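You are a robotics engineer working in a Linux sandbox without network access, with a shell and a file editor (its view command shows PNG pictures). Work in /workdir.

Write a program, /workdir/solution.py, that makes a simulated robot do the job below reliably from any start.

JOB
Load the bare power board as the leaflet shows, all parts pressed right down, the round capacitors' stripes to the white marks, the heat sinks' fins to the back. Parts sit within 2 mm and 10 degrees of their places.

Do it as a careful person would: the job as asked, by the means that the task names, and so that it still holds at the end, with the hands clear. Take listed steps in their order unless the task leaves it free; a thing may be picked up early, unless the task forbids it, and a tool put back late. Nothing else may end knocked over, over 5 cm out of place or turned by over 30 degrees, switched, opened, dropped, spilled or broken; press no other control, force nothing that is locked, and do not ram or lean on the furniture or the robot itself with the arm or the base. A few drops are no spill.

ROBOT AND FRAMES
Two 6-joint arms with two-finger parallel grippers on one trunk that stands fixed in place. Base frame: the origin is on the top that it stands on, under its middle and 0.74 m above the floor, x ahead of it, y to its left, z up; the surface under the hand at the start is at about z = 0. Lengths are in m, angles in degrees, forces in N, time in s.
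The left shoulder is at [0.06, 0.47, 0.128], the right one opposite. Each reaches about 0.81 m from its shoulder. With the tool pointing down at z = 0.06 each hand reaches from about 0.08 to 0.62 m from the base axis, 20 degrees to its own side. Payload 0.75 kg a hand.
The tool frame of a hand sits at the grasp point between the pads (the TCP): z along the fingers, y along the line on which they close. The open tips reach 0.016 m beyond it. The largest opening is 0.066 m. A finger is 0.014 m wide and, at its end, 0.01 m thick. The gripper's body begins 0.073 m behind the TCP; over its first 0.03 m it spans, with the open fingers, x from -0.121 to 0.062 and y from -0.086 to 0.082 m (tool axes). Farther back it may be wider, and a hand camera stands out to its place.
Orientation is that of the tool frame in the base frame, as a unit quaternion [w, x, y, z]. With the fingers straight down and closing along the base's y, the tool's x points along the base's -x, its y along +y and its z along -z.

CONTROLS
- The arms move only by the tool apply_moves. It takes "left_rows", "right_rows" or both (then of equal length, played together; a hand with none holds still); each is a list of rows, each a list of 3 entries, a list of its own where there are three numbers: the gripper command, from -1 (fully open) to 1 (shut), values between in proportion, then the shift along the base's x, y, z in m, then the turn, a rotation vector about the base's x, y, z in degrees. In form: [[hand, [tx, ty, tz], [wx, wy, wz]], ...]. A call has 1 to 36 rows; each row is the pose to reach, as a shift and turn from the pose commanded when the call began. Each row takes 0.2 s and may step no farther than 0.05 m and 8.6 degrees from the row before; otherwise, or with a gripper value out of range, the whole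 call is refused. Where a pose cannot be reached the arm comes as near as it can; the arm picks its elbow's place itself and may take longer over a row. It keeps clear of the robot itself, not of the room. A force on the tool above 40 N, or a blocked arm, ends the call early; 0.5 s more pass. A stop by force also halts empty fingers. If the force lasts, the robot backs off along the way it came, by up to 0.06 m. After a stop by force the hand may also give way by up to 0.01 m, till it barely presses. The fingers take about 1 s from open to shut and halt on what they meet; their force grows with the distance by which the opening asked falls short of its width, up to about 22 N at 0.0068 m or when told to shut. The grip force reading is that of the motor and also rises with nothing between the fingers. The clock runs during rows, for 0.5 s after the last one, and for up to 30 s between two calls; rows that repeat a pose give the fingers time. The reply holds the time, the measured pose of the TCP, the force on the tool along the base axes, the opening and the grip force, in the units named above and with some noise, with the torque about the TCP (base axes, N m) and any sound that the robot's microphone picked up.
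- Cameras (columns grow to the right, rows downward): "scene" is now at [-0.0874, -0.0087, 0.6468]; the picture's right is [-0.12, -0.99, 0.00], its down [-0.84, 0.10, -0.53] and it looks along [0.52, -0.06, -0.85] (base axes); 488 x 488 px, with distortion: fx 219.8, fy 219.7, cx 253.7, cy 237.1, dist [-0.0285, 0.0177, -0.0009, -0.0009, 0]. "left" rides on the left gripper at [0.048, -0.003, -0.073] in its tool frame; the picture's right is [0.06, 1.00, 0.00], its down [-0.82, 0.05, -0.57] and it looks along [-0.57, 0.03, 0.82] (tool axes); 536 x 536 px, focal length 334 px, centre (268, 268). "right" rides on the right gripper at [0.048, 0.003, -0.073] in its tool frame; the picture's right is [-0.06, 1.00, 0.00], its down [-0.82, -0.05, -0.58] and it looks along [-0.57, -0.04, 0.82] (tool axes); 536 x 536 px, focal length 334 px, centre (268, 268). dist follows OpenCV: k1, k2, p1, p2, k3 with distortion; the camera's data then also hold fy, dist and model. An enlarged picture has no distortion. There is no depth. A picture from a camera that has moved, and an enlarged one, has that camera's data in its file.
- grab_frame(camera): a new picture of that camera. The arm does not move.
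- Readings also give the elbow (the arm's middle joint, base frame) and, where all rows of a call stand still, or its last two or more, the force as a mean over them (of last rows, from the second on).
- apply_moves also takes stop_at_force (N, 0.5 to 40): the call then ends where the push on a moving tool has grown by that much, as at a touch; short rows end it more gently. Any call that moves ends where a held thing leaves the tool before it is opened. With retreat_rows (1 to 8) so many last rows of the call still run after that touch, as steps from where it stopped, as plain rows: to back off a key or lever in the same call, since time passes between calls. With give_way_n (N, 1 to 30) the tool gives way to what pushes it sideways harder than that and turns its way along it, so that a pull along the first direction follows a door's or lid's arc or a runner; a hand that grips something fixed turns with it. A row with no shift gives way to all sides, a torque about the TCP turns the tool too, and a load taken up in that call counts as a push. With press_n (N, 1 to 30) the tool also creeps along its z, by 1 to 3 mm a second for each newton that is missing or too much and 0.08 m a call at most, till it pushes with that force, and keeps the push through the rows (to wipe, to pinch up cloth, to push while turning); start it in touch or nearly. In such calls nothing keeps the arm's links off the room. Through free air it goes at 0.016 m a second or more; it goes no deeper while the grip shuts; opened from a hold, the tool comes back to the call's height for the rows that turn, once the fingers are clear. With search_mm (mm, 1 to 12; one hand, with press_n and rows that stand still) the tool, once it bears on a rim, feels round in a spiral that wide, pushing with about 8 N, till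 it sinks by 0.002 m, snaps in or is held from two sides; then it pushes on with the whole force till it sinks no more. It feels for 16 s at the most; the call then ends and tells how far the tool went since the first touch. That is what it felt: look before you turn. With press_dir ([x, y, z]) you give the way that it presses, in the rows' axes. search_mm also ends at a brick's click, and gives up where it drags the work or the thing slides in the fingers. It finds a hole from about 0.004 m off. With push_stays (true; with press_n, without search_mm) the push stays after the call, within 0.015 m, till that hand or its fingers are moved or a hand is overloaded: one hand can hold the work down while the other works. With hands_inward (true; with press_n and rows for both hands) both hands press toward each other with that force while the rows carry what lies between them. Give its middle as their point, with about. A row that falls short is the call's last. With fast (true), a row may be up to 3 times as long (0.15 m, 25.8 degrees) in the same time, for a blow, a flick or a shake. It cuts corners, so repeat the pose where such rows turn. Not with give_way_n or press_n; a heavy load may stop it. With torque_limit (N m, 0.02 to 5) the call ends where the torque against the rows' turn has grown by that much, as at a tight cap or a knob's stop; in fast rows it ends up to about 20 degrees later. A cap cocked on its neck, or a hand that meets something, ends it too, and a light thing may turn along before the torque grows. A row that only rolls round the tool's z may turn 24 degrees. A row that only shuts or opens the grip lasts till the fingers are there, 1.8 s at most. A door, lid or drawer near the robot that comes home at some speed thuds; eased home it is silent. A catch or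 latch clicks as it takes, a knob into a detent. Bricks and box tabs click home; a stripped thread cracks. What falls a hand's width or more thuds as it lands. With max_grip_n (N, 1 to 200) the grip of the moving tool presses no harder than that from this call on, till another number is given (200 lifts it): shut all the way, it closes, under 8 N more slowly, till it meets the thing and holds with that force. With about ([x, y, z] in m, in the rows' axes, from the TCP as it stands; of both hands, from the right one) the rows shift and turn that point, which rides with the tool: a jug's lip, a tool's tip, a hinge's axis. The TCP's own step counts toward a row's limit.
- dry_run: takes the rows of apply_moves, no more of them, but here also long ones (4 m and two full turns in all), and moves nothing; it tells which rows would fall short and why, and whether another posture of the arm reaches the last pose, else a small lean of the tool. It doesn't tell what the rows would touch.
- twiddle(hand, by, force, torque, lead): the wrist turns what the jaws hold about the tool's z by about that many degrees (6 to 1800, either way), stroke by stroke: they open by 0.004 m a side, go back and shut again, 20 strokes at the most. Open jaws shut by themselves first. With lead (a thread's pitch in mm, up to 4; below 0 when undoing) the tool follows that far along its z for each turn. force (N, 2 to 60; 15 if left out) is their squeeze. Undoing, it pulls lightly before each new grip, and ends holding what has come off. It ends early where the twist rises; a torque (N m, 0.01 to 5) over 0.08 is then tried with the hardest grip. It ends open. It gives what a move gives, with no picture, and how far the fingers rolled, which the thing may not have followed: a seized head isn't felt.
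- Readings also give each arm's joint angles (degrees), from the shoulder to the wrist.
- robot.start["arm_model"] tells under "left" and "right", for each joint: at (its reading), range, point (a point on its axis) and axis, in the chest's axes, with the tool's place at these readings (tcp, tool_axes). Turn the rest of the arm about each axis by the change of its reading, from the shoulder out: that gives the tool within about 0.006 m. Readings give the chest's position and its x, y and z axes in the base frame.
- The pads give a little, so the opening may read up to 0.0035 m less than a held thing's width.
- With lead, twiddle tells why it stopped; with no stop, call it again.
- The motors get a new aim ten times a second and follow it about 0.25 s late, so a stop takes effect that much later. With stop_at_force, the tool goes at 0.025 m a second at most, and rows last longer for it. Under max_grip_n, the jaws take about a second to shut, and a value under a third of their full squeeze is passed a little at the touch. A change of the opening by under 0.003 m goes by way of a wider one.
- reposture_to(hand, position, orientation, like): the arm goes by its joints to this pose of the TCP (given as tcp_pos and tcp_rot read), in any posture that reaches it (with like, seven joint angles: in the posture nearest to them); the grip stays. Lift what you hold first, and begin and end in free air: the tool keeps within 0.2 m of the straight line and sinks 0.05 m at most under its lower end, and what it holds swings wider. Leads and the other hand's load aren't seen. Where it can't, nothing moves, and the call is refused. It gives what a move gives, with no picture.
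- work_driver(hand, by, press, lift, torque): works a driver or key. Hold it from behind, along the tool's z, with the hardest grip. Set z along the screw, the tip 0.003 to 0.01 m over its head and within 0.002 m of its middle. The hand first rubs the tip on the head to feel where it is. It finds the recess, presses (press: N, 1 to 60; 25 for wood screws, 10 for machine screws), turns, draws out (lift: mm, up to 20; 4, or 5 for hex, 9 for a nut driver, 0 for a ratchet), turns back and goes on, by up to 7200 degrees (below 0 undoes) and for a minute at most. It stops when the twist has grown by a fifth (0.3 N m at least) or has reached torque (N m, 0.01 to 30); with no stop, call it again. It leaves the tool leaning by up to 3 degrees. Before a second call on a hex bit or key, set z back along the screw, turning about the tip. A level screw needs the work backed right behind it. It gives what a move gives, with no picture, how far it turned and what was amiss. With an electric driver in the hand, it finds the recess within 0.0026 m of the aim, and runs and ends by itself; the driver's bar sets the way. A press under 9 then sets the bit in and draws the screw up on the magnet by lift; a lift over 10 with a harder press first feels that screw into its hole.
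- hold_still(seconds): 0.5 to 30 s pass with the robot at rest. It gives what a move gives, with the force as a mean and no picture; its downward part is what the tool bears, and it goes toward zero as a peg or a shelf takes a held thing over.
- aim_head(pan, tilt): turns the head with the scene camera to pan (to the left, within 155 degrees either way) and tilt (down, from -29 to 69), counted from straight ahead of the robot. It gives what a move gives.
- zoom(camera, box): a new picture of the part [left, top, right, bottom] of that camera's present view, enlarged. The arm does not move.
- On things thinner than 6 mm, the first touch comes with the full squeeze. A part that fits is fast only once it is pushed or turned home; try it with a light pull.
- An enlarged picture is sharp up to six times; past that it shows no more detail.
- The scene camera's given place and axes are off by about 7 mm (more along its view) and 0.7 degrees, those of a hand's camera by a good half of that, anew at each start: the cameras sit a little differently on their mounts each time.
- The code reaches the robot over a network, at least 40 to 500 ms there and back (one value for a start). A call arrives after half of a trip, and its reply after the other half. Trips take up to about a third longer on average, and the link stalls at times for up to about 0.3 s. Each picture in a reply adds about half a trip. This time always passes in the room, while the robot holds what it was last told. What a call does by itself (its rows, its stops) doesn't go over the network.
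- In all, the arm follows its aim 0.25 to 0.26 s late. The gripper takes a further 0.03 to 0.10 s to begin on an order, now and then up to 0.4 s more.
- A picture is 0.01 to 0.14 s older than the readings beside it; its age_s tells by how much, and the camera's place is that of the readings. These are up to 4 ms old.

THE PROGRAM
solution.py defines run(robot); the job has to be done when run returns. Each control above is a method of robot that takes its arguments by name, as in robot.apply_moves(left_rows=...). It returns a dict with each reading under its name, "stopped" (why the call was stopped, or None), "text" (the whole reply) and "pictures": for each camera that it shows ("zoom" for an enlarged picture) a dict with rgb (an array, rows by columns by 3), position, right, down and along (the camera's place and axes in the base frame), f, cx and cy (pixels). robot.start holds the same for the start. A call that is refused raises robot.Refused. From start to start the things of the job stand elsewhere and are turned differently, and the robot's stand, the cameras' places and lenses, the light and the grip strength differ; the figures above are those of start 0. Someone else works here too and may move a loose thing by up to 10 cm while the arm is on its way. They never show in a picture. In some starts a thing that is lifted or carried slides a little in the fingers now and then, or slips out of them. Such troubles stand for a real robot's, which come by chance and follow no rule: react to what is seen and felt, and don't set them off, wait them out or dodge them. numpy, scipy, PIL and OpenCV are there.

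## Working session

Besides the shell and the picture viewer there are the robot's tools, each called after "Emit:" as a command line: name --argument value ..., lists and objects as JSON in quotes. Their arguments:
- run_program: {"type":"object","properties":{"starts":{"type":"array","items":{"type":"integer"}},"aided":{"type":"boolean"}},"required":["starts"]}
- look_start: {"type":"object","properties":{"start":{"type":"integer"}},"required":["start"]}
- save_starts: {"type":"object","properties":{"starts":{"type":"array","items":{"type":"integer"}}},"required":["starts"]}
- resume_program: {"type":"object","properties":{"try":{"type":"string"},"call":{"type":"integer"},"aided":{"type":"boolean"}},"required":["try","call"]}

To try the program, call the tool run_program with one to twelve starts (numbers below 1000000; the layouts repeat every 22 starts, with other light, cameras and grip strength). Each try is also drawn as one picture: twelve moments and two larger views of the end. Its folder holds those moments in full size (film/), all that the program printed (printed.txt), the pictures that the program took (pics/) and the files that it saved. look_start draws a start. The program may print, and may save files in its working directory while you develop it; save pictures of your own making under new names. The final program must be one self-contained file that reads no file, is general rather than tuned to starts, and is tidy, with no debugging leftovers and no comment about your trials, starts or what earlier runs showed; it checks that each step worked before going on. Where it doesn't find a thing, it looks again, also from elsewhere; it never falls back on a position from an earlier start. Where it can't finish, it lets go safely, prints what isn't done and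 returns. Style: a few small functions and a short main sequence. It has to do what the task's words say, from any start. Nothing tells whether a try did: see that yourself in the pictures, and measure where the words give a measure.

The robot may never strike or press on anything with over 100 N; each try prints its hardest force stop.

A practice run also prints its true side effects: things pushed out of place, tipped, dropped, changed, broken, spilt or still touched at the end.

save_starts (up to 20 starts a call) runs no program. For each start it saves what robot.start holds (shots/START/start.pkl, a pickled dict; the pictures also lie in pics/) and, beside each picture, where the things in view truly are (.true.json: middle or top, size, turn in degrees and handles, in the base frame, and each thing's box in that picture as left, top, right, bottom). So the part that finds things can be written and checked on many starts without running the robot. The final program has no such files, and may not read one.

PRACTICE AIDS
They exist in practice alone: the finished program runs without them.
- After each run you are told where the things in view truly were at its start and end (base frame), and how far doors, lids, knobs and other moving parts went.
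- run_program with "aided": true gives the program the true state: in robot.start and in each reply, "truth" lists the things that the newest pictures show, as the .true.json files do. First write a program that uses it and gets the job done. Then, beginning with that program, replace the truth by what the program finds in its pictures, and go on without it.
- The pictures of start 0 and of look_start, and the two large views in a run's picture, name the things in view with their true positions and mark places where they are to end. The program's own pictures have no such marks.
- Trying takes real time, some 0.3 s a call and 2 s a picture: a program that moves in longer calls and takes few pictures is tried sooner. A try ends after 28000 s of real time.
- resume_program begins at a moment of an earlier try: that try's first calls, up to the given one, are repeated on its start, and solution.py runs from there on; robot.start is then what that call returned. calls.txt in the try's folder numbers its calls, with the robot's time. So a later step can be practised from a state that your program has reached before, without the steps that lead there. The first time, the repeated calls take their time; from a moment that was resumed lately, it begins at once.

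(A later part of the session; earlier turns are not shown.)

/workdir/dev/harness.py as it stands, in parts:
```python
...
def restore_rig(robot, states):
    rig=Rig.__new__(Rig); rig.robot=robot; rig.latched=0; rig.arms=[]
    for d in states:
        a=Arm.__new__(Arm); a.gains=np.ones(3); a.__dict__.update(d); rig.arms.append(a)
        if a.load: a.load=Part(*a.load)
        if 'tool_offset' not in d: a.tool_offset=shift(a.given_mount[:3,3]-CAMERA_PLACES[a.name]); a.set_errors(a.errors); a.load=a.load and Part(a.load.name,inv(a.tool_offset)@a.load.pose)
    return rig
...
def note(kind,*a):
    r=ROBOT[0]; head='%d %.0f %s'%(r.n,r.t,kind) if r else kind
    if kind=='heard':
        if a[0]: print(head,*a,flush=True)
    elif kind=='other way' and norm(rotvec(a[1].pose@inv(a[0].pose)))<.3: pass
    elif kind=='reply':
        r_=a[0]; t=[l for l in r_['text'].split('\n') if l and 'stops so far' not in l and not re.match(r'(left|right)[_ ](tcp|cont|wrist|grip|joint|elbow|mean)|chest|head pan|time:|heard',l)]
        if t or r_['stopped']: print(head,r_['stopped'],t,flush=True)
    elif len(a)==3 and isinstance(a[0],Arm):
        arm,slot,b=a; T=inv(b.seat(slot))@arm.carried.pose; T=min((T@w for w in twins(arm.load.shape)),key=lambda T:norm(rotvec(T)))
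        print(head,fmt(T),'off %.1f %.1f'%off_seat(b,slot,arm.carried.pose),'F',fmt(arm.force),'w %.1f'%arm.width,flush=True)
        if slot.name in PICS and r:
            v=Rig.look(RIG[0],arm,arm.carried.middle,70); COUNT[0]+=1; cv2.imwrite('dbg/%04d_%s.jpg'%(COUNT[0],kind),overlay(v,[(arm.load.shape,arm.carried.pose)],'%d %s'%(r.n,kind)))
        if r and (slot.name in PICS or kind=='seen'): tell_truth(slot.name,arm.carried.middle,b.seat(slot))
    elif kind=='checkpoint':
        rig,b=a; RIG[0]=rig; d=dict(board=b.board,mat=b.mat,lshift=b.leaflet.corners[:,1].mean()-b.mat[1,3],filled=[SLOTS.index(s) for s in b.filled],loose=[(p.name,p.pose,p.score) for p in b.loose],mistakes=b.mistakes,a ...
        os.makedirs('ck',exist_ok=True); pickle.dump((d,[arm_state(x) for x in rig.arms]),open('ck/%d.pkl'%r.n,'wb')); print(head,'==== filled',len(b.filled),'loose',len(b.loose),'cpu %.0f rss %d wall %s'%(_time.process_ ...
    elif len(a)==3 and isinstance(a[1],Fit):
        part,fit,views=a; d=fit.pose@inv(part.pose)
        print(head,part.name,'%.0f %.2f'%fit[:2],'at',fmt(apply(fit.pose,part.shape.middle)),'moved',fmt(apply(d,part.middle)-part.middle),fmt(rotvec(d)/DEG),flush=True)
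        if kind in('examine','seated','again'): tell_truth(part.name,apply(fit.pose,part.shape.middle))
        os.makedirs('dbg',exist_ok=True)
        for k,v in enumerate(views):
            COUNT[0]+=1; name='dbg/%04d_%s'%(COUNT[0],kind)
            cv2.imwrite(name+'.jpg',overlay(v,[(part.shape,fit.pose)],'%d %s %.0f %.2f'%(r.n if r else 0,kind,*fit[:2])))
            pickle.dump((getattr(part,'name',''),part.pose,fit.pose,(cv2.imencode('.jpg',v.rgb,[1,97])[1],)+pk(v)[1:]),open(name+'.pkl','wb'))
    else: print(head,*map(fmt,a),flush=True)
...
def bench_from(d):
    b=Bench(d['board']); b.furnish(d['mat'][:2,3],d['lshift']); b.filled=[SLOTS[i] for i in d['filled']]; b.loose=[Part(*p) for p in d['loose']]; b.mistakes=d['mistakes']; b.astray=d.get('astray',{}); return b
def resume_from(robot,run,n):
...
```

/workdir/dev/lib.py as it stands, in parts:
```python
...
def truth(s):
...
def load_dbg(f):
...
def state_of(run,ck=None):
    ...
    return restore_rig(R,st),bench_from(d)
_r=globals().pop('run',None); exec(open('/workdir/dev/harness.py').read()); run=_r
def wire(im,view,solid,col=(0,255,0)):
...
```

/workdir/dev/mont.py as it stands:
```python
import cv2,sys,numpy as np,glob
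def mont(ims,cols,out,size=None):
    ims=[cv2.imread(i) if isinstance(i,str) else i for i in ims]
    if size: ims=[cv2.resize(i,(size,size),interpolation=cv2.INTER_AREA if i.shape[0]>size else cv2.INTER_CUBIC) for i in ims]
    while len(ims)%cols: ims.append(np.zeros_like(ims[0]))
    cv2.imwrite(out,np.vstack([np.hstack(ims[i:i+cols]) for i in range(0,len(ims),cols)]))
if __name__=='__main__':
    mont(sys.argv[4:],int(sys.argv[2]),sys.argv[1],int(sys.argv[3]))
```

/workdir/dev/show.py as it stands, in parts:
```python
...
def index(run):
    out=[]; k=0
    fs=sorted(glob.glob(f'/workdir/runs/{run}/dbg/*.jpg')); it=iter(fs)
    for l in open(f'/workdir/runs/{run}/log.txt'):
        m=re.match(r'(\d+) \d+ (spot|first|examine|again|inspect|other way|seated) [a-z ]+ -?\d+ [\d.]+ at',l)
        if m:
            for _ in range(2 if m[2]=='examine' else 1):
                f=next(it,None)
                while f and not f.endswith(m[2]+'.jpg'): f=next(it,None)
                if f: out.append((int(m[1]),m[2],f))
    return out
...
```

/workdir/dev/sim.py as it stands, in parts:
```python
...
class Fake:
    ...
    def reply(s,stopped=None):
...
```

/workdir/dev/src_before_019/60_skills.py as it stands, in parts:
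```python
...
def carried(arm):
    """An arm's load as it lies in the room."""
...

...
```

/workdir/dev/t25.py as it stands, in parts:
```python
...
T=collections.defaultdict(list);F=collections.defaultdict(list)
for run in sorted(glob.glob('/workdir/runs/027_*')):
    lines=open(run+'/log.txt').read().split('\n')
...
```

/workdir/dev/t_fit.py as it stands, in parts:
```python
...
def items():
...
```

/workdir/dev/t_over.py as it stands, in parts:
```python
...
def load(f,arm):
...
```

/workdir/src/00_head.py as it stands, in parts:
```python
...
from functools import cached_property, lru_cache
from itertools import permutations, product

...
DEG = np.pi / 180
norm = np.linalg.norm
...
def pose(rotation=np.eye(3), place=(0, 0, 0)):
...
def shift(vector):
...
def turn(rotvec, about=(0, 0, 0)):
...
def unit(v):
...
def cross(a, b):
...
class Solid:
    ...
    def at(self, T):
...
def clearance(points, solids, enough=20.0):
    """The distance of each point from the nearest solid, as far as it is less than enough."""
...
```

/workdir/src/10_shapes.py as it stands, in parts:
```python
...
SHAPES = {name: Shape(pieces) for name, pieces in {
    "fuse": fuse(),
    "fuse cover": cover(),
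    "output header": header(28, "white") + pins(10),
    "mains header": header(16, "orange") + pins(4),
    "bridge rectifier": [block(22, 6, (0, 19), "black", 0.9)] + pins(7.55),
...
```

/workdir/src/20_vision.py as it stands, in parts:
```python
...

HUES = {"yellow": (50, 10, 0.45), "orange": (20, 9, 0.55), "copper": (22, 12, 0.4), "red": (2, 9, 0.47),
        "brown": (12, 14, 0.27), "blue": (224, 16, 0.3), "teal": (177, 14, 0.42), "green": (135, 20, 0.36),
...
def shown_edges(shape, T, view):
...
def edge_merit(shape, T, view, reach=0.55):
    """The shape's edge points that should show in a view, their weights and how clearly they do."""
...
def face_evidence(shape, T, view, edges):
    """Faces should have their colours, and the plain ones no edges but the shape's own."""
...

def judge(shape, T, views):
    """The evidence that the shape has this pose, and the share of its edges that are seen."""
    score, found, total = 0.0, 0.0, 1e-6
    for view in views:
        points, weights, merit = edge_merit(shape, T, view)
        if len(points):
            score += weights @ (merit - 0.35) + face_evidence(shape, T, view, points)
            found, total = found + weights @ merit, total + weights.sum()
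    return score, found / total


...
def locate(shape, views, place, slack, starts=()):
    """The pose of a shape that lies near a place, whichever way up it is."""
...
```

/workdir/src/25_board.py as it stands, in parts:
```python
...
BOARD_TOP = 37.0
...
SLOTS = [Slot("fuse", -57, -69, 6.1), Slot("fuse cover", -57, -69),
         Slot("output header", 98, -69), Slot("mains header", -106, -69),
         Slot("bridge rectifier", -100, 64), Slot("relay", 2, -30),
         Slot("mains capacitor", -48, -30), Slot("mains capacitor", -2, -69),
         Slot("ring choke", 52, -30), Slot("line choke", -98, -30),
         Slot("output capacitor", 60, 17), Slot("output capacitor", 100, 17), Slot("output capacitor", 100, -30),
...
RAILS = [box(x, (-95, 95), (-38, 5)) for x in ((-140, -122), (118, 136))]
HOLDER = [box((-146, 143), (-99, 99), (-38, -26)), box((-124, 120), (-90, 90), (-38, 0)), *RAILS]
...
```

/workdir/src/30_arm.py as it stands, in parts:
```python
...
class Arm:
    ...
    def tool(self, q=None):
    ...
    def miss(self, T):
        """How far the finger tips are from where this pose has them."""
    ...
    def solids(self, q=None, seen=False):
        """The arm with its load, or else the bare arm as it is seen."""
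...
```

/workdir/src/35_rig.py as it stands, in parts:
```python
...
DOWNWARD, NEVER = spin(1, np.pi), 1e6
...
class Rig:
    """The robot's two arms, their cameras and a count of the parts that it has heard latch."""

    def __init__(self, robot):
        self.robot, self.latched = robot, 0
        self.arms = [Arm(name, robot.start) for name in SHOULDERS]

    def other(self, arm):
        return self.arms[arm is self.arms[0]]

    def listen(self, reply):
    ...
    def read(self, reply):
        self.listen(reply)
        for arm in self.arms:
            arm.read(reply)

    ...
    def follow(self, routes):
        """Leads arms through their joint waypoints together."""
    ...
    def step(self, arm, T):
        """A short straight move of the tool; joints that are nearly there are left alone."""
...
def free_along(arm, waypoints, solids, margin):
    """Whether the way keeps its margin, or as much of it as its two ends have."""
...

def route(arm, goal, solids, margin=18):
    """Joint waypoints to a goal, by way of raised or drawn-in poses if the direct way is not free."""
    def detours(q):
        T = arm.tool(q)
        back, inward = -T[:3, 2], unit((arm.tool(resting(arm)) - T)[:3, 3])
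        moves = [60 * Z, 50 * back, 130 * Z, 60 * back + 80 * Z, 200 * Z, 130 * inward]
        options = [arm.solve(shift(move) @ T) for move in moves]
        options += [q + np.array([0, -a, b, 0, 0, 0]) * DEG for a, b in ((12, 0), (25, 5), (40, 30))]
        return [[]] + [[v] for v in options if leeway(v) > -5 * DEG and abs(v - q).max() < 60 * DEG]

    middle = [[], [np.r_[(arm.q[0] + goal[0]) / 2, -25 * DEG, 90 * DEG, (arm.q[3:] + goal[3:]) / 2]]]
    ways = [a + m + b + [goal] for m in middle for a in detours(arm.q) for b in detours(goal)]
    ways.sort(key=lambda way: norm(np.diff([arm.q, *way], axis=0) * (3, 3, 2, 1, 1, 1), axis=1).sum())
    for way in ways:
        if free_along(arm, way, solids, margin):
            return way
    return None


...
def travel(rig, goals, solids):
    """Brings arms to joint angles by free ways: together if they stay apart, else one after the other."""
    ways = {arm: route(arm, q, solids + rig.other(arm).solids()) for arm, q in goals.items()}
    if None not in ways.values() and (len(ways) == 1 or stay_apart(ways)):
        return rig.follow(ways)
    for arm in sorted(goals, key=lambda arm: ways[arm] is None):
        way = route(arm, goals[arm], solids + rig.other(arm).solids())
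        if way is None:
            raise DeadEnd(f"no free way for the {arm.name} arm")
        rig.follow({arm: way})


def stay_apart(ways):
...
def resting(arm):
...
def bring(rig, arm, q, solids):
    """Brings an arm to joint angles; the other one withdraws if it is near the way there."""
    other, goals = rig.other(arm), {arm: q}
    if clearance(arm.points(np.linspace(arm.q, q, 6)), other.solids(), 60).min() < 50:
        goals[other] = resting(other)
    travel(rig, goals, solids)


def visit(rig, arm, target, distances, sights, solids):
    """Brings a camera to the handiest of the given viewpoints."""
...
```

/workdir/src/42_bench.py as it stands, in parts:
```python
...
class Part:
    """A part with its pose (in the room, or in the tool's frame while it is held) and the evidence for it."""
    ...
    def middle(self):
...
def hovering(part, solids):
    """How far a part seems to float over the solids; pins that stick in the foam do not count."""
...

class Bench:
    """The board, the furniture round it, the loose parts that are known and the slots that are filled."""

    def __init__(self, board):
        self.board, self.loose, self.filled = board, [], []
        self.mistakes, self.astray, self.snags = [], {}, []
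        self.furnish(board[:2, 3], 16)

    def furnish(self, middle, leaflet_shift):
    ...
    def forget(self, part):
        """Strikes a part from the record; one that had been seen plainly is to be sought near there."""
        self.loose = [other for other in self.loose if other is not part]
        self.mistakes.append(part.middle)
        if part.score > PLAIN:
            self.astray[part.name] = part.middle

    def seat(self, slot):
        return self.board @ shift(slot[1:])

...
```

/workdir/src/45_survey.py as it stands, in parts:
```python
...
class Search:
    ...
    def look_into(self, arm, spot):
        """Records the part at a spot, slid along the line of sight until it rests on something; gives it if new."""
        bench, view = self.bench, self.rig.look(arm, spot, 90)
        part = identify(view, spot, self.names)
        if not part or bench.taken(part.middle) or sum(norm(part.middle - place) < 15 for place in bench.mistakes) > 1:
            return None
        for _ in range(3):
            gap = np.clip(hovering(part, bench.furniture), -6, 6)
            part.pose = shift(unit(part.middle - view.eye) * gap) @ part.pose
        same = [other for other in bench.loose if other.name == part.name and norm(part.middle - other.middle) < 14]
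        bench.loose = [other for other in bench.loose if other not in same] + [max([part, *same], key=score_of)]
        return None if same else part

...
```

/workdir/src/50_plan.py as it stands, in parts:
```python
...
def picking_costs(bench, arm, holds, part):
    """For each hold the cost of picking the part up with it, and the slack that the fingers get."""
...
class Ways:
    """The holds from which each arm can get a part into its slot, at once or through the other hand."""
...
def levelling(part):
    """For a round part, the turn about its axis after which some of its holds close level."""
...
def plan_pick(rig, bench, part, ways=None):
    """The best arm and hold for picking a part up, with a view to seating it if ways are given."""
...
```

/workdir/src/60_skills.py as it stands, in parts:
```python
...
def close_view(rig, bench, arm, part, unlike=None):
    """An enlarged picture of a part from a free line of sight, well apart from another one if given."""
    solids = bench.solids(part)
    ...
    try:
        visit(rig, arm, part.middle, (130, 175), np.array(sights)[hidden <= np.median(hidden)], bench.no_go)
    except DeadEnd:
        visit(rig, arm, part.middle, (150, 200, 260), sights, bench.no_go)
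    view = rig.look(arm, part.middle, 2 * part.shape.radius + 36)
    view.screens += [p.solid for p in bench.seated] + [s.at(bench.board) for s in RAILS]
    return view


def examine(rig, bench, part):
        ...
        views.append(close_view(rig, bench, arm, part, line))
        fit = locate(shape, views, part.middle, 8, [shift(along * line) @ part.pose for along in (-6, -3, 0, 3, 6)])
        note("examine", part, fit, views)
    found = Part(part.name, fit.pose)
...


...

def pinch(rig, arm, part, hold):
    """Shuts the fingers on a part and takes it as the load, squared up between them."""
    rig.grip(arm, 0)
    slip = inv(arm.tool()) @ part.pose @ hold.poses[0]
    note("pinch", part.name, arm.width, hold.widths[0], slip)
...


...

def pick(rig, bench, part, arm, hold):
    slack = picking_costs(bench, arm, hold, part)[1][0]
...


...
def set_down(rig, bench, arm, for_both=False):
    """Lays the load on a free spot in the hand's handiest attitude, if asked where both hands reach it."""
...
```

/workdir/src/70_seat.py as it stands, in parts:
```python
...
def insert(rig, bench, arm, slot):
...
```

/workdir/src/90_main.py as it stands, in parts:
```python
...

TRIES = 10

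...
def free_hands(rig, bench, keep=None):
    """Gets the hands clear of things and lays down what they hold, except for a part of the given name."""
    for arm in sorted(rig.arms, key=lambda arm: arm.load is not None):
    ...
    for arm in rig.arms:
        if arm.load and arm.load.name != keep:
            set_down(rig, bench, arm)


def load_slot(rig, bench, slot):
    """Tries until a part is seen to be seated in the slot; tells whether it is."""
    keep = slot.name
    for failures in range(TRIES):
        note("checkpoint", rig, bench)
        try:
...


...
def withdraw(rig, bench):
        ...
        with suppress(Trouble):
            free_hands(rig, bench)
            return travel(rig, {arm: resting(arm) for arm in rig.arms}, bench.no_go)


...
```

```bash
cd /workdir/dev; cat > t26.py <<'EOF'
from lib import *
import re
from show import index
for run in sorted(glob.glob('/workdir/runs/027_*')):
    r=os.path.basename(run); out=[]
    for c,k,f in index(r):
        if c>260 or k in('spot','examine','other way'): continue
        name,T0,T,v=load_dbg(f[:-4]+'.pkl')
        if name!='fuse': continue
        sh=SHAPES[name]; p,w,me=edge_merit(sh,T,v)
        if not len(p): continue
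        _,tg,_=shown_edges(sh,T,v); tr=abs(tg[:,0])<.5
        out.append('%d%s %.2f/%.2f'%(c,k[:2],w@me/w.sum(),(w*tr)@me/((w*tr).sum()+1e-6)))
    print(r[9:],'; '.join(out[:16]))
EOF
timeout 200 python3 t26.py; grep -E "fuse|trying" ../runs/027_start24/log.txt | grep -v "spot" | head -40 | cut -c1-190
```

```text
0 106fi 0.79/0.59; 110ag 0.70/0.44; 115in 0.66/0.71; 118in 0.78/0.74; 133se 0.79/0.52; 143se 0.77/0.48
1 110fi 0.78/0.54; 114ag 0.72/0.37; 122fi 0.09/0.08; 124fi 0.48/0.41; 126fi 0.42/0.23; 128fi 0.46/0.45; 134fi 0.78/0.62; 138ag 0.71/0.52; 143in 0.83/0.77; 146in 0.80/0.74; 159se 0.76/0.54; 170se 0.76/0.54
10 109fi 0.69/0.56; 113ag 0.68/0.50; 120in 0.77/0.75; 123in 0.84/0.79; 136se 0.74/0.49; 146se 0.70/0.35
11 106fi 0.32/0.00; 108fi 0.51/0.47; 110fi 0.11/0.10; 112fi 0.44/0.43; 138fi 0.62/0.05; 142fi 0.55/0.04; 146fi 0.39/0.33; 148fi 0.48/0.45; 173fi 0.44/0.01; 198fi 0.40/0.21; 240fi 0.62/0.09; 244fi 0.55/0.08; 248fi 0.65/0.51; 252ag 0.71/0.41; 257in 0.65/0.53
12 110fi 0.61/0.00; 114fi 0.77/0.53; 118ag 0.78/0.56; 123in 0.74/0.71; 126in 0.79/0.72; 138se 0.80/0.58; 148se 0.69/0.28
24 104fi 0.77/0.55; 109ag 0.74/0.38; 117fi 0.55/0.02; 121fi 0.46/0.45; 123fi 0.52/0.52; 147fi 0.47/0.45; 149fi 0.47/0.45; 167fi 0.58/0.27; 187fi 0.47/0.34; 194fi 0.37/0.36; 202fi 0.49/0.51; 215fi 0.44/0.02; 246fi 0.40/0.42
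26 105fi 0.64/0.40; 109ag 0.77/0.61; 116in 0.74/0.51; 122fi 0.81/0.63; 126ag 0.74/0.50; 131in 0.81/0.72; 134in 0.80/0.73; 148in 0.75/0.64; 152in 0.83/0.78; 165se 0.78/0.59; 175se 0.74/0.44
3 111fi 0.39/0.32; 113fi 0.43/0.13; 115fi 0.79/0.61; 119ag 0.74/0.50; 125in 0.83/0.80; 128in 0.80/0.71; 143se 0.74/0.54; 153se 0.75/0.47
6 110fi 0.79/0.60; 114ag 0.76/0.50; 120in 0.72/0.69; 123in 0.77/0.72; 136se 0.74/0.50; 146se 0.78/0.52
7 109fi 0.72/0.54; 113ag 0.70/0.35; 121in 0.73/0.71; 124in 0.77/0.70; 136se 0.73/0.48; 146se 0.78/0.51
8 108fi 0.31/0.02; 110fi 0.44/0.40; 112fi 0.51/0.54; 114fi 0.45/0.44; 142fi 0.48/0.45; 144fi 0.49/0.47; 146fi 0.50/0.28; 148fi 0.55/0.54; 156fi 0.63/0.42; 170fi 0.75/0.55; 178fi 0.78/0.62; 183fi 0.79/0.61; 189ag 0.72/0.48
104 364 first fuse 37 0.78 at (504.9 99.5 11.0) moved (-0.1 0.5 -0.7) (11.1 4.2 6.1)
106 372 examine fuse 69 0.73 at (505.9 99.0 9.1) moved (1.0 -0.5 -1.9) (-75.8 -14.8 162.3)
106 372 room fuse (505.9 99.0 9.1)(67.6 71.9 72.1)
109 385 again fuse 35 0.74 at (505.6 99.1 9.1) moved (-0.3 0.1 0.0) (-0.0 -0.0 0.0)
113 391 pinch fuse 0.10 6.30 (0.9 1.1 -0.9)(-0.2 0.3 -0.1)
the fingers missed the fuse; trying again
117 397 first fuse 18 0.55 at (519.6 112.3 8.4) moved (14.0 13.2 -0.7) (-129.9 -5.5 119.0)
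119 406 examine fuse 17 0.45 at (519.7 115.1 10.9) moved (0.1 2.8 2.5) (140.2 0.8 -111.1)
121 411 first fuse 6 0.46 at (218.7 43.2 22.2) moved (1.0 -2.2 0.2) (-160.4 55.0 -9.8)
123 414 first fuse 4 0.50 at (222.3 67.3 22.9) moved (3.7 -1.0 0.8) (-8.6 16.8 104.6)
147 451 first fuse 6 0.46 at (223.5 69.0 21.5) moved (-0.6 -2.5 1.0) (59.0 122.0 -65.6)
149 454 first fuse 5 0.47 at (221.7 45.2 21.4) moved (-2.3 -2.9 1.1) (49.7 44.9 105.0)
167 480 first fuse 17 0.58 at (260.3 -100.9 43.9) moved (-13.2 5.9 0.2) (-63.0 72.8 -68.4)
169 484 examine fuse 15 0.49 at (259.8 -99.0 36.5) moved (-0.5 1.9 -7.4) (0.0 177.4 5.6)
187 511 first fuse 11 0.47 at (527.4 -261.1 9.8) moved (0.6 0.2 -0.4) (-49.6 116.8 67.5)
194 521 first fuse 0 0.37 at (176.8 353.5 4.4) moved (10.9 10.1 -2.9) (44.4 -83.5 -17.5)
202 533 first fuse 13 0.50 at (227.0 -294.3 22.1) moved (-5.8 8.1 1.5) (-117.9 -47.0 1.5)
215 552 first fuse 6 0.44 at (194.1 526.7 9.0) moved (1.5 6.0 -1.0) (-14.1 50.4 22.8)
246 599 first fuse 1 0.39 at (208.3 420.4 16.7) moved (-3.4 -14.4 1.9) (108.7 33.3 16.6)
268 630 first fuse 10 0.46 at (268.7 -410.6 14.5) moved (14.0 1.4 3.8) (-112.8 -19.9 -16.1)
278 647 first fuse 4 0.40 at (134.1 -544.1 5.1) moved (-0.3 0.0 -0.0) (-126.0 -127.0 5.9)
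no fuse was found; trying again
301 683 first fuse 9 0.64 at (412.5 112.9 50.3) moved (-0.2 -0.4 -0.5) (-2.2 0.5 -0.9)
303 688 examine fuse -21 0.40 at (420.7 108.9 47.6) moved (8.2 -4.0 -2.6) (16.5 -97.2 67.9)
305 693 first fuse 3 0.41 at (227.0 42.2 21.5) moved (1.2 -3.3 -0.6) (24.1 -169.8 25.7)
307 696 first fuse 3 0.40 at (226.5 66.1 21.8) moved (0.5 -2.4 -0.4) (-56.6 -159.5 19.6)
322 718 first fuse -3 0.32 at (483.3 305.9 13.4) moved (-1.9 14.0 2.3) (-29.0 19.1 -171.8)
334 737 first fuse 7 0.43 at (317.9 189.8 9.1) moved (14.1 -0.4 -1.2) (-1.2 -178.7 8.1)
344 754 first fuse 33 0.73 at (456.7 29.0 8.7) moved (-0.8 -0.7 0.4) (107.0 10.7 121.3)
347 763 examine fuse -10 0.39 at (456.7 29.0 8.9) moved (-0.0 0.1 0.2) (0.5 0.1 0.1)
360 782 first fuse 17 0.54 at (510.0 299.9 9.1) moved (0.3 1.2 -1.6) (7.9 -13.1 -2.4)
362 787 examine fuse 29 0.52 at (509.9 299.7 9.8) moved (-0.1 -0.2 0.7) (-95.3 140.7 20.5)
370 800 first fuse 26 0.64 at (526.4 -174.3 16.5) moved (-3.2 11.8 2.6) (64.2 66.4 -150.7)
372 805 examine fuse 32 0.53 at (531.4 -166.8 10.0) moved (5.0 7.4 -6.4) (-18.1 -36.0 -24.4)
372 805 room fuse (531.4 -166.8 10.0)(67.3 -71.2 -69.3)
there is no room to grasp the fuse; trying again
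378 820 first fuse 25 0.62 at (532.9 -171.8 8.2) moved (1.5 -5.0 -1.8) (-100.9 8.7 -132.5)
380 827 examine fuse 19 0.46 at (531.3 -173.6 11.6) moved (-1.6 -1.7 3.4) (-8.5 5.3 -3.1)
389 841 first fuse 26 0.64 at (404.1 -129.6 14.1) moved (-14.6 -0.4 -0.3) (150.1 -0.6 2.3)
391 846 examine fuse 43 0.59 at (402.4 -129.6 6.8) moved (-1.7 0.0 -7.4) (156.7 -0.6 0.3)
```

```bash
cd /workdir; awk '$1>=170 && $1<=260 || /trying/' runs/027_start8/log.txt | grep -v -E " (spot|overview) " | head -42 | cut -c1-260; echo; grep -E "RESULT" runs/027_start8/log.txt | head -12; cat dev/lay.py | head -30
```

```text
170 510 first fuse 36 0.75 at (84.0 -84.8 0.6) moved (-1.5 1.3 -6.2) (-98.9 -115.7 -41.3)
173 523 examine fuse 57 0.67 at (83.6 -85.8 3.0) moved (-0.4 -1.0 2.4) (40.6 71.0 13.1)
173 523 pick fuse 14.53 left (-0.0 1.0 0.0) (0.0 0.0 1.0) (-0.1 -1.0 0.0) (0.5 3.9 -0.0)
174 533 missed left (13.3 -2.6 3.8) (-83.7 38.8 61.4 -5.2 73.4 46.7) (-85.1 38.7 62.3 -5.1 73.2 48.3)
no free way for the right arm; trying again
175 534 checkpoint ==== filled 0 loose 21 cpu 313 rss 221 wall 19:51
178 544 first fuse 37 0.78 at (84.1 -85.8 2.6) moved (0.4 0.1 -0.4) (133.7 -112.5 -6.9)
180 549 examine fuse 46 0.61 at (84.2 -85.6 2.6) moved (0.1 0.2 -0.0) (-2.3 -6.3 2.1)
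180 549 pick fuse 13.33 left (0.1 1.0 -0.0) (0.0 0.0 1.0) (0.0 -1.0 0.0) (0.0 3.5 -0.0)
no free way for the left arm; trying again
181 565 checkpoint ==== filled 0 loose 21 cpu 325 rss 221 wall 19:52
183 571 first fuse 40 0.79 at (83.8 -84.8 -0.0) moved (-0.3 0.8 -2.6) (108.9 135.2 -10.9)
186 585 examine fuse 56 0.66 at (84.0 -85.2 2.9) moved (0.2 -0.4 2.9) (8.8 5.4 -1.1)
186 585 pick fuse 17.52 left (0.0 1.0 0.0) (0.0 -0.0 -1.0) (0.1 -1.0 0.0) (-0.5 3.9 0.0)
189 598 again fuse 32 0.71 at (83.3 -84.4 2.8) moved (-0.8 0.8 -0.1) (0.3 -0.2 0.1)
191 602 reached (0.1 -1.0 -0.3) (0.8 1.0 7.4)
192 603 pinch fuse 0.00 6.30 (-0.2 0.3 -0.5)(0.1 -0.1 -0.1)
the fingers missed the fuse; trying again
192 603 checkpoint ==== filled 0 loose 21 cpu 333 rss 221 wall 19:53
no free way for the left arm; trying again
195 616 checkpoint ==== filled 0 loose 21 cpu 341 rss 221 wall 19:53
197 622 reply None ['right hand out of reach, approached as far as the arm can: row 6 (row 6: the arm would meet the other arm; short by 0.005 m and 3.0 degrees)']
197 622 missed right (39.6 -54.3 15.0) (60.3 6.1 111.6 23.4 77.5 -30.4) (78.4 13.7 100.5 9.0 76.3 -22.8)
the right arm did not arrive; trying again
197 622 checkpoint ==== filled 0 loose 21 cpu 342 rss 221 wall 19:53
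201 632 reply None ['right hand out of reach, approached as far as the arm can: row 4 (row 4: the arm would meet the other arm; short by 0.03 m and 7.0 degrees)']
202 633 missed right (41.1 -55.2 57.9) (65.4 9.4 98.2 14.6 94.5 -20.7) (78.4 13.7 100.5 9.0 76.3 -22.8)
the right arm did not arrive; trying again
204 635 reply None ['left hand out of reach, approached as far as the arm can: row 1 (row 1: the arm would meet the other arm; short by 0.01 m and 1.0 degrees)']
206 638 checkpoint ==== filled 0 loose 21 cpu 345 rss 221 wall 19:53
209 647 first fuse cover 69 0.81 at (246.0 278.4 20.9) moved (0.2 0.5 -6.0) (20.1 -5.7 -1.3)
211 653 examine fuse cover 142 0.77 at (245.6 278.0 22.1) moved (-0.3 -0.4 1.2) (2.1 3.9 -179.8)
211 653 pick fuse cover 2.40 left (-0.0 0.0 1.0) (-0.0 -1.0 0.0) (-0.0 0.0 -1.0) (0.0 0.0 8.5)
213 658 again fuse cover 83 0.83 at (245.7 278.4 21.9) moved (0.1 0.4 -0.1) (0.2 -0.1 0.3)
215 662 reached (0.6 -0.2 0.3) (1.1 -0.3 3.4)
216 664 pinch fuse cover 14.20 15.00 (-1.2 0.3 -1.1)(-0.0 -0.3 -0.2)
218 666 inspect fuse cover 64 0.83 at (-0.7 -0.5 12.5) moved (0.6 -0.5 1.7) (-0.5 -2.7 0.2)
220 669 print 328.54 0.93 (-0.2 -0.0 -0.1)(-0.0 0.0 -0.0)
221 669 inspect fuse cover 68 0.82 at (-0.0 -0.6 11.5) moved (0.7 -0.1 -1.1) (0.4 1.8 -0.1)
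225 676 above (0.2 -0.4 9.8)(-0.1 -0.1 -0.1) off 0.5 9.8 F (-0.5 -0.4 -3.8) w 14.2
226 677 down (-0.3 0.1 7.0)(-0.1 -0.2 -0.1) off 0.3 7.1 F (0.4 -1.7 3.0) w 14.2
227 678 pushed (-0.8 0.2 5.1)(-0.1 -0.2 -0.0) off 0.8 5.1 F (1.9 -4.3 2.0) w 14.2

RESULT fuse False 634 250
RESULT fuse cover True 700 63
RESULT output header True 824 124
RESULT mains header True 944 119
RESULT bridge rectifier True 1029 85
RESULT relay True 1088 59
RESULT mains capacitor True 1242 154
RESULT mains capacitor True 1333 92
RESULT ring choke False 2627 1294
RESULT line choke False 5707 3080
RESULT output capacitor False 9438 3730
RESULT output capacitor False 13276 3838
import pickle,sys,cv2,numpy as np
sys.path.insert(0,'dev'); from ex import *; from kin0 import *
from scipy.optimize import least_squares
from scipy import ndimage as ndi
from scipy.sparse import lil_matrix
S=dict(hsA=(-35,62,19,0),hsB=(39,62,19,0),rect=(-97,62,7.5,0),resA=(-97,15,5,0),resB=(-50,15,5,0),mt=(8,16,12.5,12.5),oA=(61,16,3.75,0),oB=(100,16,3.75,0),oC=(100,-30,3.75,0),lc=(-96,-30,7.5,0),mcA=(-47,-30,11,0),rel=(2,-30,6,0),ring=(51,-30,6,0),mh=(-103,-68,4,0),mcB=(-1,-68,11,0),st=(45,-68,7.5,6.5),oh=(97,-68,10,0))
H=[];N=[]
for k,(u,v,a,b) in S.items():
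    for sb in ((-1,1) if b else (0,)):
        for sa in(-1,1): H.append((u+sa*a,v+sb*b,0)); N.append(k)
H=np.array(H,float)
RB=Rz(-90)
def campose(p,C):  # board(mm)->cam
    Rc=np.stack([p['right'],p['down'],p['along']]); return Rc@RB, Rc@(C-p['position'])*1e3
def pr(R,t,X,f=333.5,c=(267.5,267.5)):
    Y=X@R.T+t; return Y[...,:2]/Y[...,2:]*f+c
st=0.4
u,v=np.meshgrid(np.arange(-160,160,st),np.arange(-120,120,st)); G=np.stack([u,v,0*u],-1)
def blobs(p,R,t):
    q=pr(R,t,G).astype(np.float32); q[(G@R.T+t)[...,2]<10]=-1
    im=cv2.remap(np.log(p['rgb'][...,0].astype(np.float32)+10),q[...,0],q[...,1],cv2.INTER_CUBIC,borderValue=0)
    k=cv2.getStructuringElement(cv2.MORPH_ELLIPSE,(15,15))
    bh=cv2.morphologyEx(im,cv2.MORPH_CLOSE,k)-im
    d=cv2.GaussianBlur(bh,(0,0),2.5)-cv2.GaussianBlur(bh,(0,0),6)
    m=(d==ndi.maximum_filter(d,9))&(d>0.15)&(cv2.erode(im,np.ones((25,25)))>1)&(cv2.blur(im,(25,25))>4.3)
    out=[]
    for y,x in zip(*np.nonzero(m)):
        if 8<y<len(d)-8 and 8<x<d.shape[1]-8:
            w=np.clip(bh[y-7:y+8,x-7:x+8],0,0.5*bh[y-2:y+3,x-2:x+3].max()); w=np.maximum(w-0.3*w.max(),0); c=ndi.center_of_mass(w)
            out.append((u[y,x]+(c[1]-7)*st,v[y,x]+(c[0]-7)*st,0))
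```

```bash
cd /workdir; cp -r src dev/src_before_029; python3 - <<'EOF'
import sys; sys.path.insert(0,'/tmp'); from ed import sub
sub('20_vision.py','"copper": (22, 12, 0.4)','"copper": (20, 10, 0.4)')
sub('20_vision.py','''def judge(shape, T, views):
    """The evidence that the shape has this pose, and the share of its edges that are seen."""
    score, found, total = 0.0, 0.0, 1e-6
    for view in views:
        points, weights, merit = edge_merit(shape, T, view)
        if len(points):
            score += weights @ (merit - 0.35) + face_evidence(shape, T, view, points)
            found, total = found + weights @ merit, total + weights.sum()
    return score, found / total
''','''def seen_share(shape, points, weights, merit):
    """The share of the edges that are seen; a fuse must show its caps, and a ring's turns blur its outline."""
    share = weights @ merit / (weights.sum() + 1e-6)
    if shape is SHAPES["fuse"]:
        rims = weights * np.isin(abs(points[:, 0]).round(2), (9.5, 15))
        return min(share, 0.3 + rims @ merit / (rims.sum() + 1e-6))
    return share + 0.07 * (shape is SHAPES["ring choke"])


def judge(shape, T, views):
    """The evidence that the shape has this pose, and the share of its edges that are seen."""
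    edges = [edge_merit(shape, T, view) for view in views]
    score = sum(weights @ (merit - 0.35) + face_evidence(shape, T, view, points)
                for view, (points, weights, merit) in zip(views, edges) if len(points))
    return score, seen_share(shape, *map(np.concatenate, zip(*edges)))
''')
sub('35_rig.py','''        moves = [60 * Z, 50 * back, 130 * Z, 60 * back + 80 * Z, 200 * Z, 130 * inward]''',
'''        moves = [60 * Z, 50 * back, 130 * Z, 60 * back + 80 * Z, 200 * Z, 130 * inward, 130 * X + 40 * Z]''')
sub('35_rig.py','''    for way in ways:
        if free_along(arm, way, solids, margin):
            return way
    return None
''','''    return next((way for margin in (18, 6) for way in ways if free_along(arm, way, solids, margin)), None)
''')
sub('35_rig.py','def route(arm, goal, solids, margin=18):','def route(arm, goal, solids):')
sub('35_rig.py','''    ways = {arm: route(arm, q, solids + rig.other(arm).solids()) for arm, q in goals.items()}
    if None not in ways.values() and (len(ways) == 1 or stay_apart(ways)):
        return rig.follow(ways)
    for arm in sorted(goals, key=lambda arm: ways[arm] is None):
        way = route(arm, goals[arm], solids + rig.other(arm).solids())
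        if way is None:
            raise''','''    def occupied(arm):
        return clearance(arm.points(goals[arm]), rig.other(arm).solids()).min() < 5

    ways = {arm: route(arm, q, solids + rig.other(arm).solids()) for arm, q in goals.items()}
    if None not in ways.values() and (len(ways) == 1 or stay_apart(ways)):
        return rig.follow(ways)
    for arm in sorted(goals, key=lambda arm: ways[arm] is None or occupied(arm)):
        way = route(arm, goals[arm], solids + rig.other(arm).solids())
        if way is None or occupied(arm):
            raise''')
sub('35_rig.py','''        goals[other] = resting(other)
''','''        goals = {other: resting(other), arm: q}
''')
sub('60_skills.py','np.array(sights)[hidden <= np.median(hidden)], bench.no_go)','clear, bench.no_go)')
sub('60_skills.py','''    try:
        visit(rig, arm, part.middle, (130, 175)''','''    clear = np.array(sights)[hidden <= min(np.median(hidden), hidden.min() + 0.3)]
    try:
        visit(rig, arm, part.middle, (130, 175)''')
sub('60_skills.py','''    view.screens += [p.solid for p in bench.seated] + [s.at(bench.board) for s in RAILS]
''','''    view.screens += [p.solid for p in bench.seated]
    view.screens += [s.at(bench.board) for s in (RAILS if part.middle[2] > BOARD_TOP - 6 else HOLDER)]
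''')
sub('60_skills.py','''def pick(rig, bench, part, arm, hold):''','''def ease_out(rig, arm):
    """Tries lifting an upright load; if its pins stick in the foam, rocks it free on the edges of its base."""
    start, foot, weight = arm.tool(), arm.carried.pose[:3, 3], arm.force[2]
    rig.step(arm, shift(8 * Z) @ start)
    note("pulled", arm.miss(shift(8 * Z) @ start), arm.force[2] - weight)
    if arm.miss(shift(8 * Z) @ start)[2] < -1.8 or arm.force[2] < weight - 9:
        side = unit(start[:3, 1] * (1, 1, 0))
        for angle in np.array([10, -10, 20, -20, 28, -28, 0]) * DEG:
            edge = foot + np.sign(angle) * arm.load.shape.half[:2].min() * side
            with suppress(DeadEnd):
                rig.step(arm, shift(6 * Z) @ turn(cross(Z, side) * angle, edge) @ start)


def pick(rig, bench, part, arm, hold):''')
sub('60_skills.py','''    pinch(rig, arm, part, hold)
    bench.loose.remove(part)
    bench.snags = []
''','''    if part.name == "fuse" and hovering(part, bench.furniture) < 4:
        rig.step(arm, shift(-3 * Z) @ arm.tool())
        note("touched", arm.miss(part.pose @ hold.poses[0]), arm.force)
    pinch(rig, arm, part, hold)
    bench.loose.remove(part)
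    bench.snags = []
    if "pin" in part.shape.colours and part.pose[2, 2] > 0.9 and hovering(part, bench.foams) < 8:
        ease_out(rig, arm)
''')
EOF
cd dev; cat > t27.py <<'EOF'
from lib import *
for ck in (175,181,192,195,197):
    rig,b=state_of('027_start8',ck); t=time.time()
    print(ck,[ (a.name,a.tool()[:3,3].round(), None if (w:=route(a,resting(a),b.no_go+rig.other(a).solids())) is None else len(w)) for a in rig.arms],time.time()-t)
rig,b=state_of('027_start8',175)
p=[p for p in b.loose if p.name=='fuse' and norm(p.middle-(84,-85,3))<10][0]
ways=Ways(rig,b,SLOTS[0])
holds=ways.holds[:]; holds.poses=levelling(p)@holds.poses
for a in rig.arms:
    c=picking_costs(b,a,holds,p)[0]; print(a.name,(c<NEVER).sum(),c.min(), ways.seating[a].costs[:1])
print(plan_pick(rig,b,p,ways)[:2],plan_pick(rig,b,p)[:2])
EOF
timeout 200 python3 t27.py
```

```text
175 [('left', array([103., -81.,  75.]), 3), ('right', array([ 21., -95.,  71.]), None)] 5.888843774795532
181 [('left', array([288., 420., 209.]), 1), ('right', array([ 291., -420.,  210.]), 1)] 0.19663000106811523
192 [('left', array([ 84., -83.,  16.]), 2), ('right', array([ 291., -420.,  212.]), 1)] 0.18297195434570312
195 [('left', array([ 88., -79.,  74.]), None), ('right', array([ 144., -192.,  129.]), 1)] 3.351609945297241
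197 [('left', array([ 75., -67., 127.]), None), ('right', array([ 147., -159.,  104.]), 2)] 2.9646825790405273
left 10 10.257918190060927 [2.84]
right 10 10.204343802193282 [3.42]
(np.float64(14.526434613704968), <lib.Arm object at 0x7f4ce14488c0>) (np.float64(7.637879402858401), <lib.Arm object at 0x7f4ce14488c0>)
```

```bash
cd /workdir; awk '/RESULT fuse True/{f=1} /RESULT fuse cover/{f=0} f' runs/027_start0/log.txt | grep -E "trying|overview \((4[5-9]|5|6)[0-9.]+ (1[5-9]|2|3[0-3])|at \(5[0-9.]+ 2|checkpoint|pick|pinch|reached" | cut -c1-150 | head -50; grep -E "at \(5[2-5][0-9.]+ 2[2-6]" runs/027_start0/log.txt | head -8 | cut -c1-150;  awk '/RESULT reservoir/{f++} f==1' runs/027_start26/log.txt | grep -v -E " (overview) " | head -30 | cut -c1-170
```

```text
143 457 checkpoint ==== filled 1 loose 22 cpu 269 rss 220 wall 19:54
171 498 overview (52.5 155.0 12.0) 285
174 501 spot fuse cover -22 0.34 at (534.9 243.3 5.0) moved (-0.0 0.0 -0.0) (0.0 0.0 -0.0)
180 513 overview (654.5 239.0 12.0) 193
286 635 overview (467.7 331.6 12.0) 241
304 655 overview (661.5 249.5 12.0) 152
364 713 spot fuse cover 8 0.43 at (530.7 268.4 24.0) moved (-0.0 -0.0 -0.0) (-0.0 -0.0 0.0)
366 720 first fuse cover 6 0.40 at (529.5 250.8 21.7) moved (-2.4 -15.3 0.8) (-128.3 50.3 -49.4)
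no fuse cover was found; trying again
375 732 checkpoint ==== filled 1 loose 22 cpu 298 rss 230 wall 20:04
401 773 overview (495.3 280.1 12.0) 264
402 773 spot fuse cover 16 0.61 at (537.4 244.9 12.2) moved (0.0 0.0 0.0) (0.0 -0.0 -0.0)
404 778 first fuse cover 16 0.42 at (529.0 247.1 19.8) moved (-5.1 2.3 3.1) (3.5 -5.1 142.2)
414 796 overview (69.4 328.3 12.0) 119
453 846 overview (455.6 24.1 20.7) 516
493 889 overview (551.5 224.5 12.0) 254
no fuse cover was found; trying again
562 962 checkpoint ==== filled 1 loose 22 cpu 324 rss 230 wall 20:17
574 984 overview (521.5 22.0 12.0) 407
586 1004 overview (460.7 251.8 12.0) 323
596 1020 overview (606.1 229.1 12.0) 211
602 1031 overview (521.5 232.0 12.0) 167
603 1031 spot fuse cover 53 0.60 at (537.0 246.7 13.3) moved (0.0 0.0 0.0) (-0.0 0.0 -0.0)
605 1036 first fuse cover 55 0.71 at (535.2 250.6 25.0) moved (0.2 0.6 3.9) (-69.3 -17.7 -9.7)
607 1042 examine fuse cover 70 0.58 at (536.3 243.8 24.6) moved (1.1 -6.8 -0.5) (9.4 -51.6 170.1)
607 1042 pick fuse cover 9.90 left (-0.1 -1.0 -0.0) (1.0 -0.0 0.0) (0.0 0.9 0.5) (-0.0 0.3 15.9)
609 1048 again fuse cover 54 0.68 at (536.3 242.7 24.5) moved (-0.0 -1.1 -0.0) (0.7 -2.3 0.4)
611 1052 reached (0.2 0.1 -0.8) (-6.7 3.5 3.1)
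612 1054 pinch fuse cover 0.10 39.00 (-1.2 -0.5 -0.1)(-0.0 -0.1 0.1)
the fingers missed the fuse cover; trying again
612 1054 checkpoint ==== filled 1 loose 23 cpu 340 rss 230 wall 20:20
616 1059 first fuse cover 60 0.67 at (536.5 245.7 23.6) moved (0.2 3.0 -0.9) (23.2 -4.1 -178.4)
618 1065 examine fuse cover 70 0.59 at (536.4 248.0 11.3) moved (-0.1 2.3 -12.3) (-132.7 -28.6 106.3)
618 1065 pick fuse cover 5.27 left (-0.0 0.0 1.0) (1.0 -0.0 0.0) (-0.0 -0.0 -1.0) (-0.0 4.0 8.5)
620 1073 again fuse cover 46 0.75 at (537.9 246.5 11.0) moved (1.5 -1.5 -0.3) (-0.6 1.4 -0.2)
622 1077 reached (-0.8 0.5 -0.0) (0.9 -0.5 3.9)
623 1078 pinch fuse cover 38.50 39.00 (0.6 -0.1 -0.7)(0.0 0.0 -0.1)
174 501 spot fuse cover -22 0.34 at (534.9 243.3 5.0) moved (-0.0 0.0 -0.0) (0.0 0.0 -0.0)
364 713 spot fuse cover 8 0.43 at (530.7 268.4 24.0) moved (-0.0 -0.0 -0.0) (-0.0 -0.0 0.0)
366 720 first fuse cover 6 0.40 at (529.5 250.8 21.7) moved (-2.4 -15.3 0.8) (-128.3 50.3 -49.4)
402 773 spot fuse cover 16 0.61 at (537.4 244.9 12.2) moved (0.0 0.0 0.0) (0.0 -0.0 -0.0)
404 778 first fuse cover 16 0.42 at (529.0 247.1 19.8) moved (-5.1 2.3 3.1) (3.5 -5.1 142.2)
603 1031 spot fuse cover 53 0.60 at (537.0 246.7 13.3) moved (0.0 0.0 0.0) (-0.0 0.0 -0.0)
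605 1036 first fuse cover 55 0.71 at (535.2 250.6 25.0) moved (0.2 0.6 3.9) (-69.3 -17.7 -9.7)
607 1042 examine fuse cover 70 0.58 at (536.3 243.8 24.6) moved (1.1 -6.8 -0.5) (9.4 -51.6 170.1)
RESULT reservoir capacitor True 3503 155
1751 3503 checkpoint ==== filled 18 loose 4 cpu 1635 rss 235 wall 21:29
1764 3518 spot reservoir capacitor -34 0.49 at (427.3 226.4 55.3) moved (0.0 -0.0 0.0) (-0.0 -0.0 0.0)
1767 3528 spot reservoir capacitor -77 0.41 at (432.1 122.4 48.9) moved (-0.0 0.0 -0.0) (-0.0 -0.0 0.0)
1780 3552 spot reservoir capacitor 35 0.77 at (308.3 615.7 12.2) moved (-0.0 -0.0 -0.0) (-0.0 -0.0 -0.0)
1817 3609 spot reservoir capacitor -64 0.35 at (387.9 148.9 51.8) moved (0.0 -0.0 -0.0) (0.0 0.0 -0.0)
1818 3609 spot reservoir capacitor -84 0.29 at (367.1 212.2 52.9) moved (-0.0 0.0 0.0) (-0.0 -0.0 0.0)
1821 3628 spot reservoir capacitor -19 0.45 at (353.7 173.8 39.0) moved (0.0 -0.0 0.0) (-0.0 0.0 0.0)
1822 3628 spot reservoir capacitor -87 0.24 at (346.8 217.3 52.3) moved (-0.0 -0.0 0.0) (0.0 0.0 0.0)
1823 3628 spot reservoir capacitor -29 0.33 at (243.7 -70.2 18.6) moved (0.0 -0.0 -0.0) (0.0 0.0 -0.0)
1830 3653 spot reservoir capacitor -81 0.31 at (326.3 278.8 25.2) moved (0.0 -0.0 0.0) (-0.0 0.0 -0.0)
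1831 3653 spot reservoir capacitor -33 0.46 at (357.3 165.1 50.5) moved (0.0 0.0 -0.0) (0.0 0.0 -0.0)
1834 3668 spot reservoir capacitor -85 0.24 at (316.9 42.8 37.3) moved (0.0 -0.0 0.0) (-0.0 -0.0 0.0)
1839 3682 spot reservoir capacitor -77 0.52 at (418.9 57.8 55.7) moved (-0.0 0.0 0.0) (-0.0 -0.0 0.0)
1840 3682 spot reservoir capacitor -33 0.37 at (390.9 3.0 53.9) moved (0.0 0.0 -0.0) (-0.0 0.0 -0.0)
1841 3682 spot reservoir capacitor -23 0.50 at (425.9 12.6 44.8) moved (-0.0 0.0 0.0) (-0.0 -0.0 -0.0)
1844 3709 spot reservoir capacitor -31 0.20 at (458.7 -289.3 15.8) moved (-0.0 0.0 -0.0) (0.0 0.0 -0.0)
1849 3720 spot reservoir capacitor -33 0.21 at (233.6 306.0 19.3) moved (0.0 0.0 -0.0) (-0.0 0.0 -0.0)
1854 3732 spot reservoir capacitor 29 0.70 at (308.1 615.2 12.7) moved (-0.0 -0.0 -0.0) (0.0 0.0 0.0)
1855 3732 spot reservoir capacitor -45 0.12 at (262.2 307.5 19.2) moved (-0.0 0.0 0.0) (0.0 0.0 -0.0)
1857 3732 spot reservoir capacitor -75 0.32 at (377.7 278.5 27.0) moved (0.0 -0.0 -0.0) (0.0 0.0 0.0)
1865 3759 spot reservoir capacitor -36 0.31 at (461.0 317.2 20.5) moved (0.0 -0.0 0.0) (0.0 -0.0 0.0)
1868 3769 spot reservoir capacitor -45 0.11 at (299.5 -293.4 14.6) moved (0.0 0.0 -0.0) (-0.0 0.0 -0.0)
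1889 3784 spot reservoir capacitor -21 0.39 at (459.7 518.3 18.6) moved (-0.0 -0.0 0.0) (0.0 0.0 0.0)
1900 3795 spot reservoir capacitor -43 0.07 at (417.1 527.3 17.7) moved (0.0 -0.0 -0.0) (0.0 0.0 0.0)
no reservoir capacitor was found; trying again
1919 3823 checkpoint ==== filled 18 loose 4 cpu 1816 rss 235 wall 21:38
1924 3829 spot reservoir capacitor -2 0.55 at (355.9 174.3 39.4) moved (0.0 -0.0 0.0) (0.0 -0.0 0.0)
1925 3829 spot reservoir capacitor -49 0.34 at (297.9 162.8 53.1) moved (0.0 0.0 -0.0) (0.0 0.0 0.0)
1942 3861 spot reservoir capacitor 27 0.70 at (308.0 615.2 12.7) moved (-0.0 -0.0 -0.0) (0.0 -0.0 -0.0)
```

```bash
cd /workdir; python3 - <<'EOF'
import sys; sys.path.insert(0,'/tmp'); from ed import sub
sub('42_bench.py','self.mistakes.append(part.middle)','self.mistakes.append(part)')
sub('42_bench.py','''    def seat(self, slot):''','''    def mistaken(self, part):
        """Whether such a part has been wrongly made out at this place more than once."""
        return sum(other.name == part.name and norm(other.middle - part.middle) < 15 for other in self.mistakes) > 1

    def seat(self, slot):''')
sub('42_bench.py','''class Bench:''','''def let_down(part, eye, solids):
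    """A part slid along the line of sight until it rests on something."""
    for _ in range(3):
        gap = np.clip(hovering(part, solids), -6, 6)
        part = Part(part.name, shift(unit(part.middle - eye) * gap) @ part.pose, part.score)
    return part


class Bench:''')
sub('45_survey.py','''        """Records the part at a spot, slid along the line of sight until it rests on something; gives it if new."""''','''        """Records the part at a spot; gives it if it is new."""''')
sub('45_survey.py','''sum(norm(part.middle - place) < 15 for place in bench.mistakes) > 1:
            return None
        for _ in range(3):
            gap = np.clip(hovering(part, bench.furniture), -6, 6)
            part.pose = shift(unit(part.middle - view.eye) * gap) @ part.pose
''','''bench.mistaken(part):
            return None
        part = let_down(part, view.eye, bench.furniture)
''')
sub('60_skills.py','''        fit = locate(shape, views, part.middle, 8, [shift(along * line) @ part.pose for along in (-6, -3, 0, 3, 6)])
''','''        starts = [shift(along * line) @ part.pose for along in (-6, -3, 0, 3, 6)]
        fit = locate(shape, views, part.middle, 8, starts + [let_down(part, views[0].eye, bench.furniture).pose])
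''')
sub('35_rig.py','''"""The robot's two arms, their cameras and a count of the parts that it has heard latch."""''','''"""The robot's two arms, their cameras, its clock and a count of the parts that it has heard latch."""''')
sub('35_rig.py','self.robot, self.latched = robot, 0','self.robot, self.time, self.latched = robot, robot.start["time"], 0')
sub('35_rig.py','''        self.listen(reply)
        for arm in self.arms:
            arm.read(reply)''','''        self.time = reply["time"]
        self.listen(reply)
        for arm in self.arms:
            arm.read(reply)''')
sub('90_main.py','TRIES = 10','TRIES, PATIENCE = 10, 1200.0')
sub('90_main.py','''    keep = slot.name
    for failures in range(TRIES):
''','''    keep, deadline = slot.name, rig.time + PATIENCE
    for failures in takewhile(lambda _: rig.time < deadline, range(TRIES)):
''')
sub('00_head.py','permutations, product','permutations, product, takewhile')
sub('90_main.py','''        if arm.load and arm.load.name != keep:
            set_down(rig, bench, arm)
''','''        if arm.load and arm.load.name != keep:
            set_down(rig, bench, arm)
    if keep is None:
        with suppress(DeadEnd):
            travel(rig, {arm: resting(arm) for arm in rig.arms}, bench.no_go)
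''')
sub('90_main.py','''    """Gets the hands clear of things and lays down what they hold, except for a part of the given name."""''','''    """Gets the hands clear of things; unless a part of the given name is to be kept, they are emptied and parked."""''')
sub('90_main.py','''            free_hands(rig, bench)
            return travel(rig, {arm: resting(arm) for arm in rig.arms}, bench.no_go)
''','''            return free_hands(rig, bench)
''')
sub('/workdir/dev/harness.py','mistakes=b.mistakes,','mistakes=[],')
sub('/workdir/dev/harness.py',"b.mistakes=d['mistakes']; ","")
sub('/workdir/dev/harness.py',"rig.latched=0; ","rig.latched=0; rig.time=0; ")
EOF
grep -n '"time"\|time=' dev/sim.py dev/fake.py | head; cd dev; python3 - <<'EOF'
from lib import *
for s in range(20):
    for t in truth(s):
        n=t['name']
        if not any(n.startswith(k) for k in SHAPES) and not any(k in n for k in('board','mat','foam','leaflet','holder')) : print(s,n,t['c'].round(),np.round(np.array(t.get('size',0))*1e3),t.get('yaw'), '<<<' if min(norm(t['c'][:2]-(60,y)) for y in(-470,470))<190 else '')
EOF
```

```text
(no output)
```

```bash
cd /workdir; ls runs/027_start3 | head -20; ls runs/027_start3/film | head -20; cat runs/027_start3/printed.txt | tail -5
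```

```text
calls.txt
ck
dbg
film
film.png
log.txt
pics
printed.txt
solution.py
00_0s.png
01_66s.png
02_168s.png
03_297s.png
04_493s.png
05_769s.png
06_1248s.png
07_1547s.png
08_1904s.png
09_2347s.png
10_2900s.png
11_3521s.png
```

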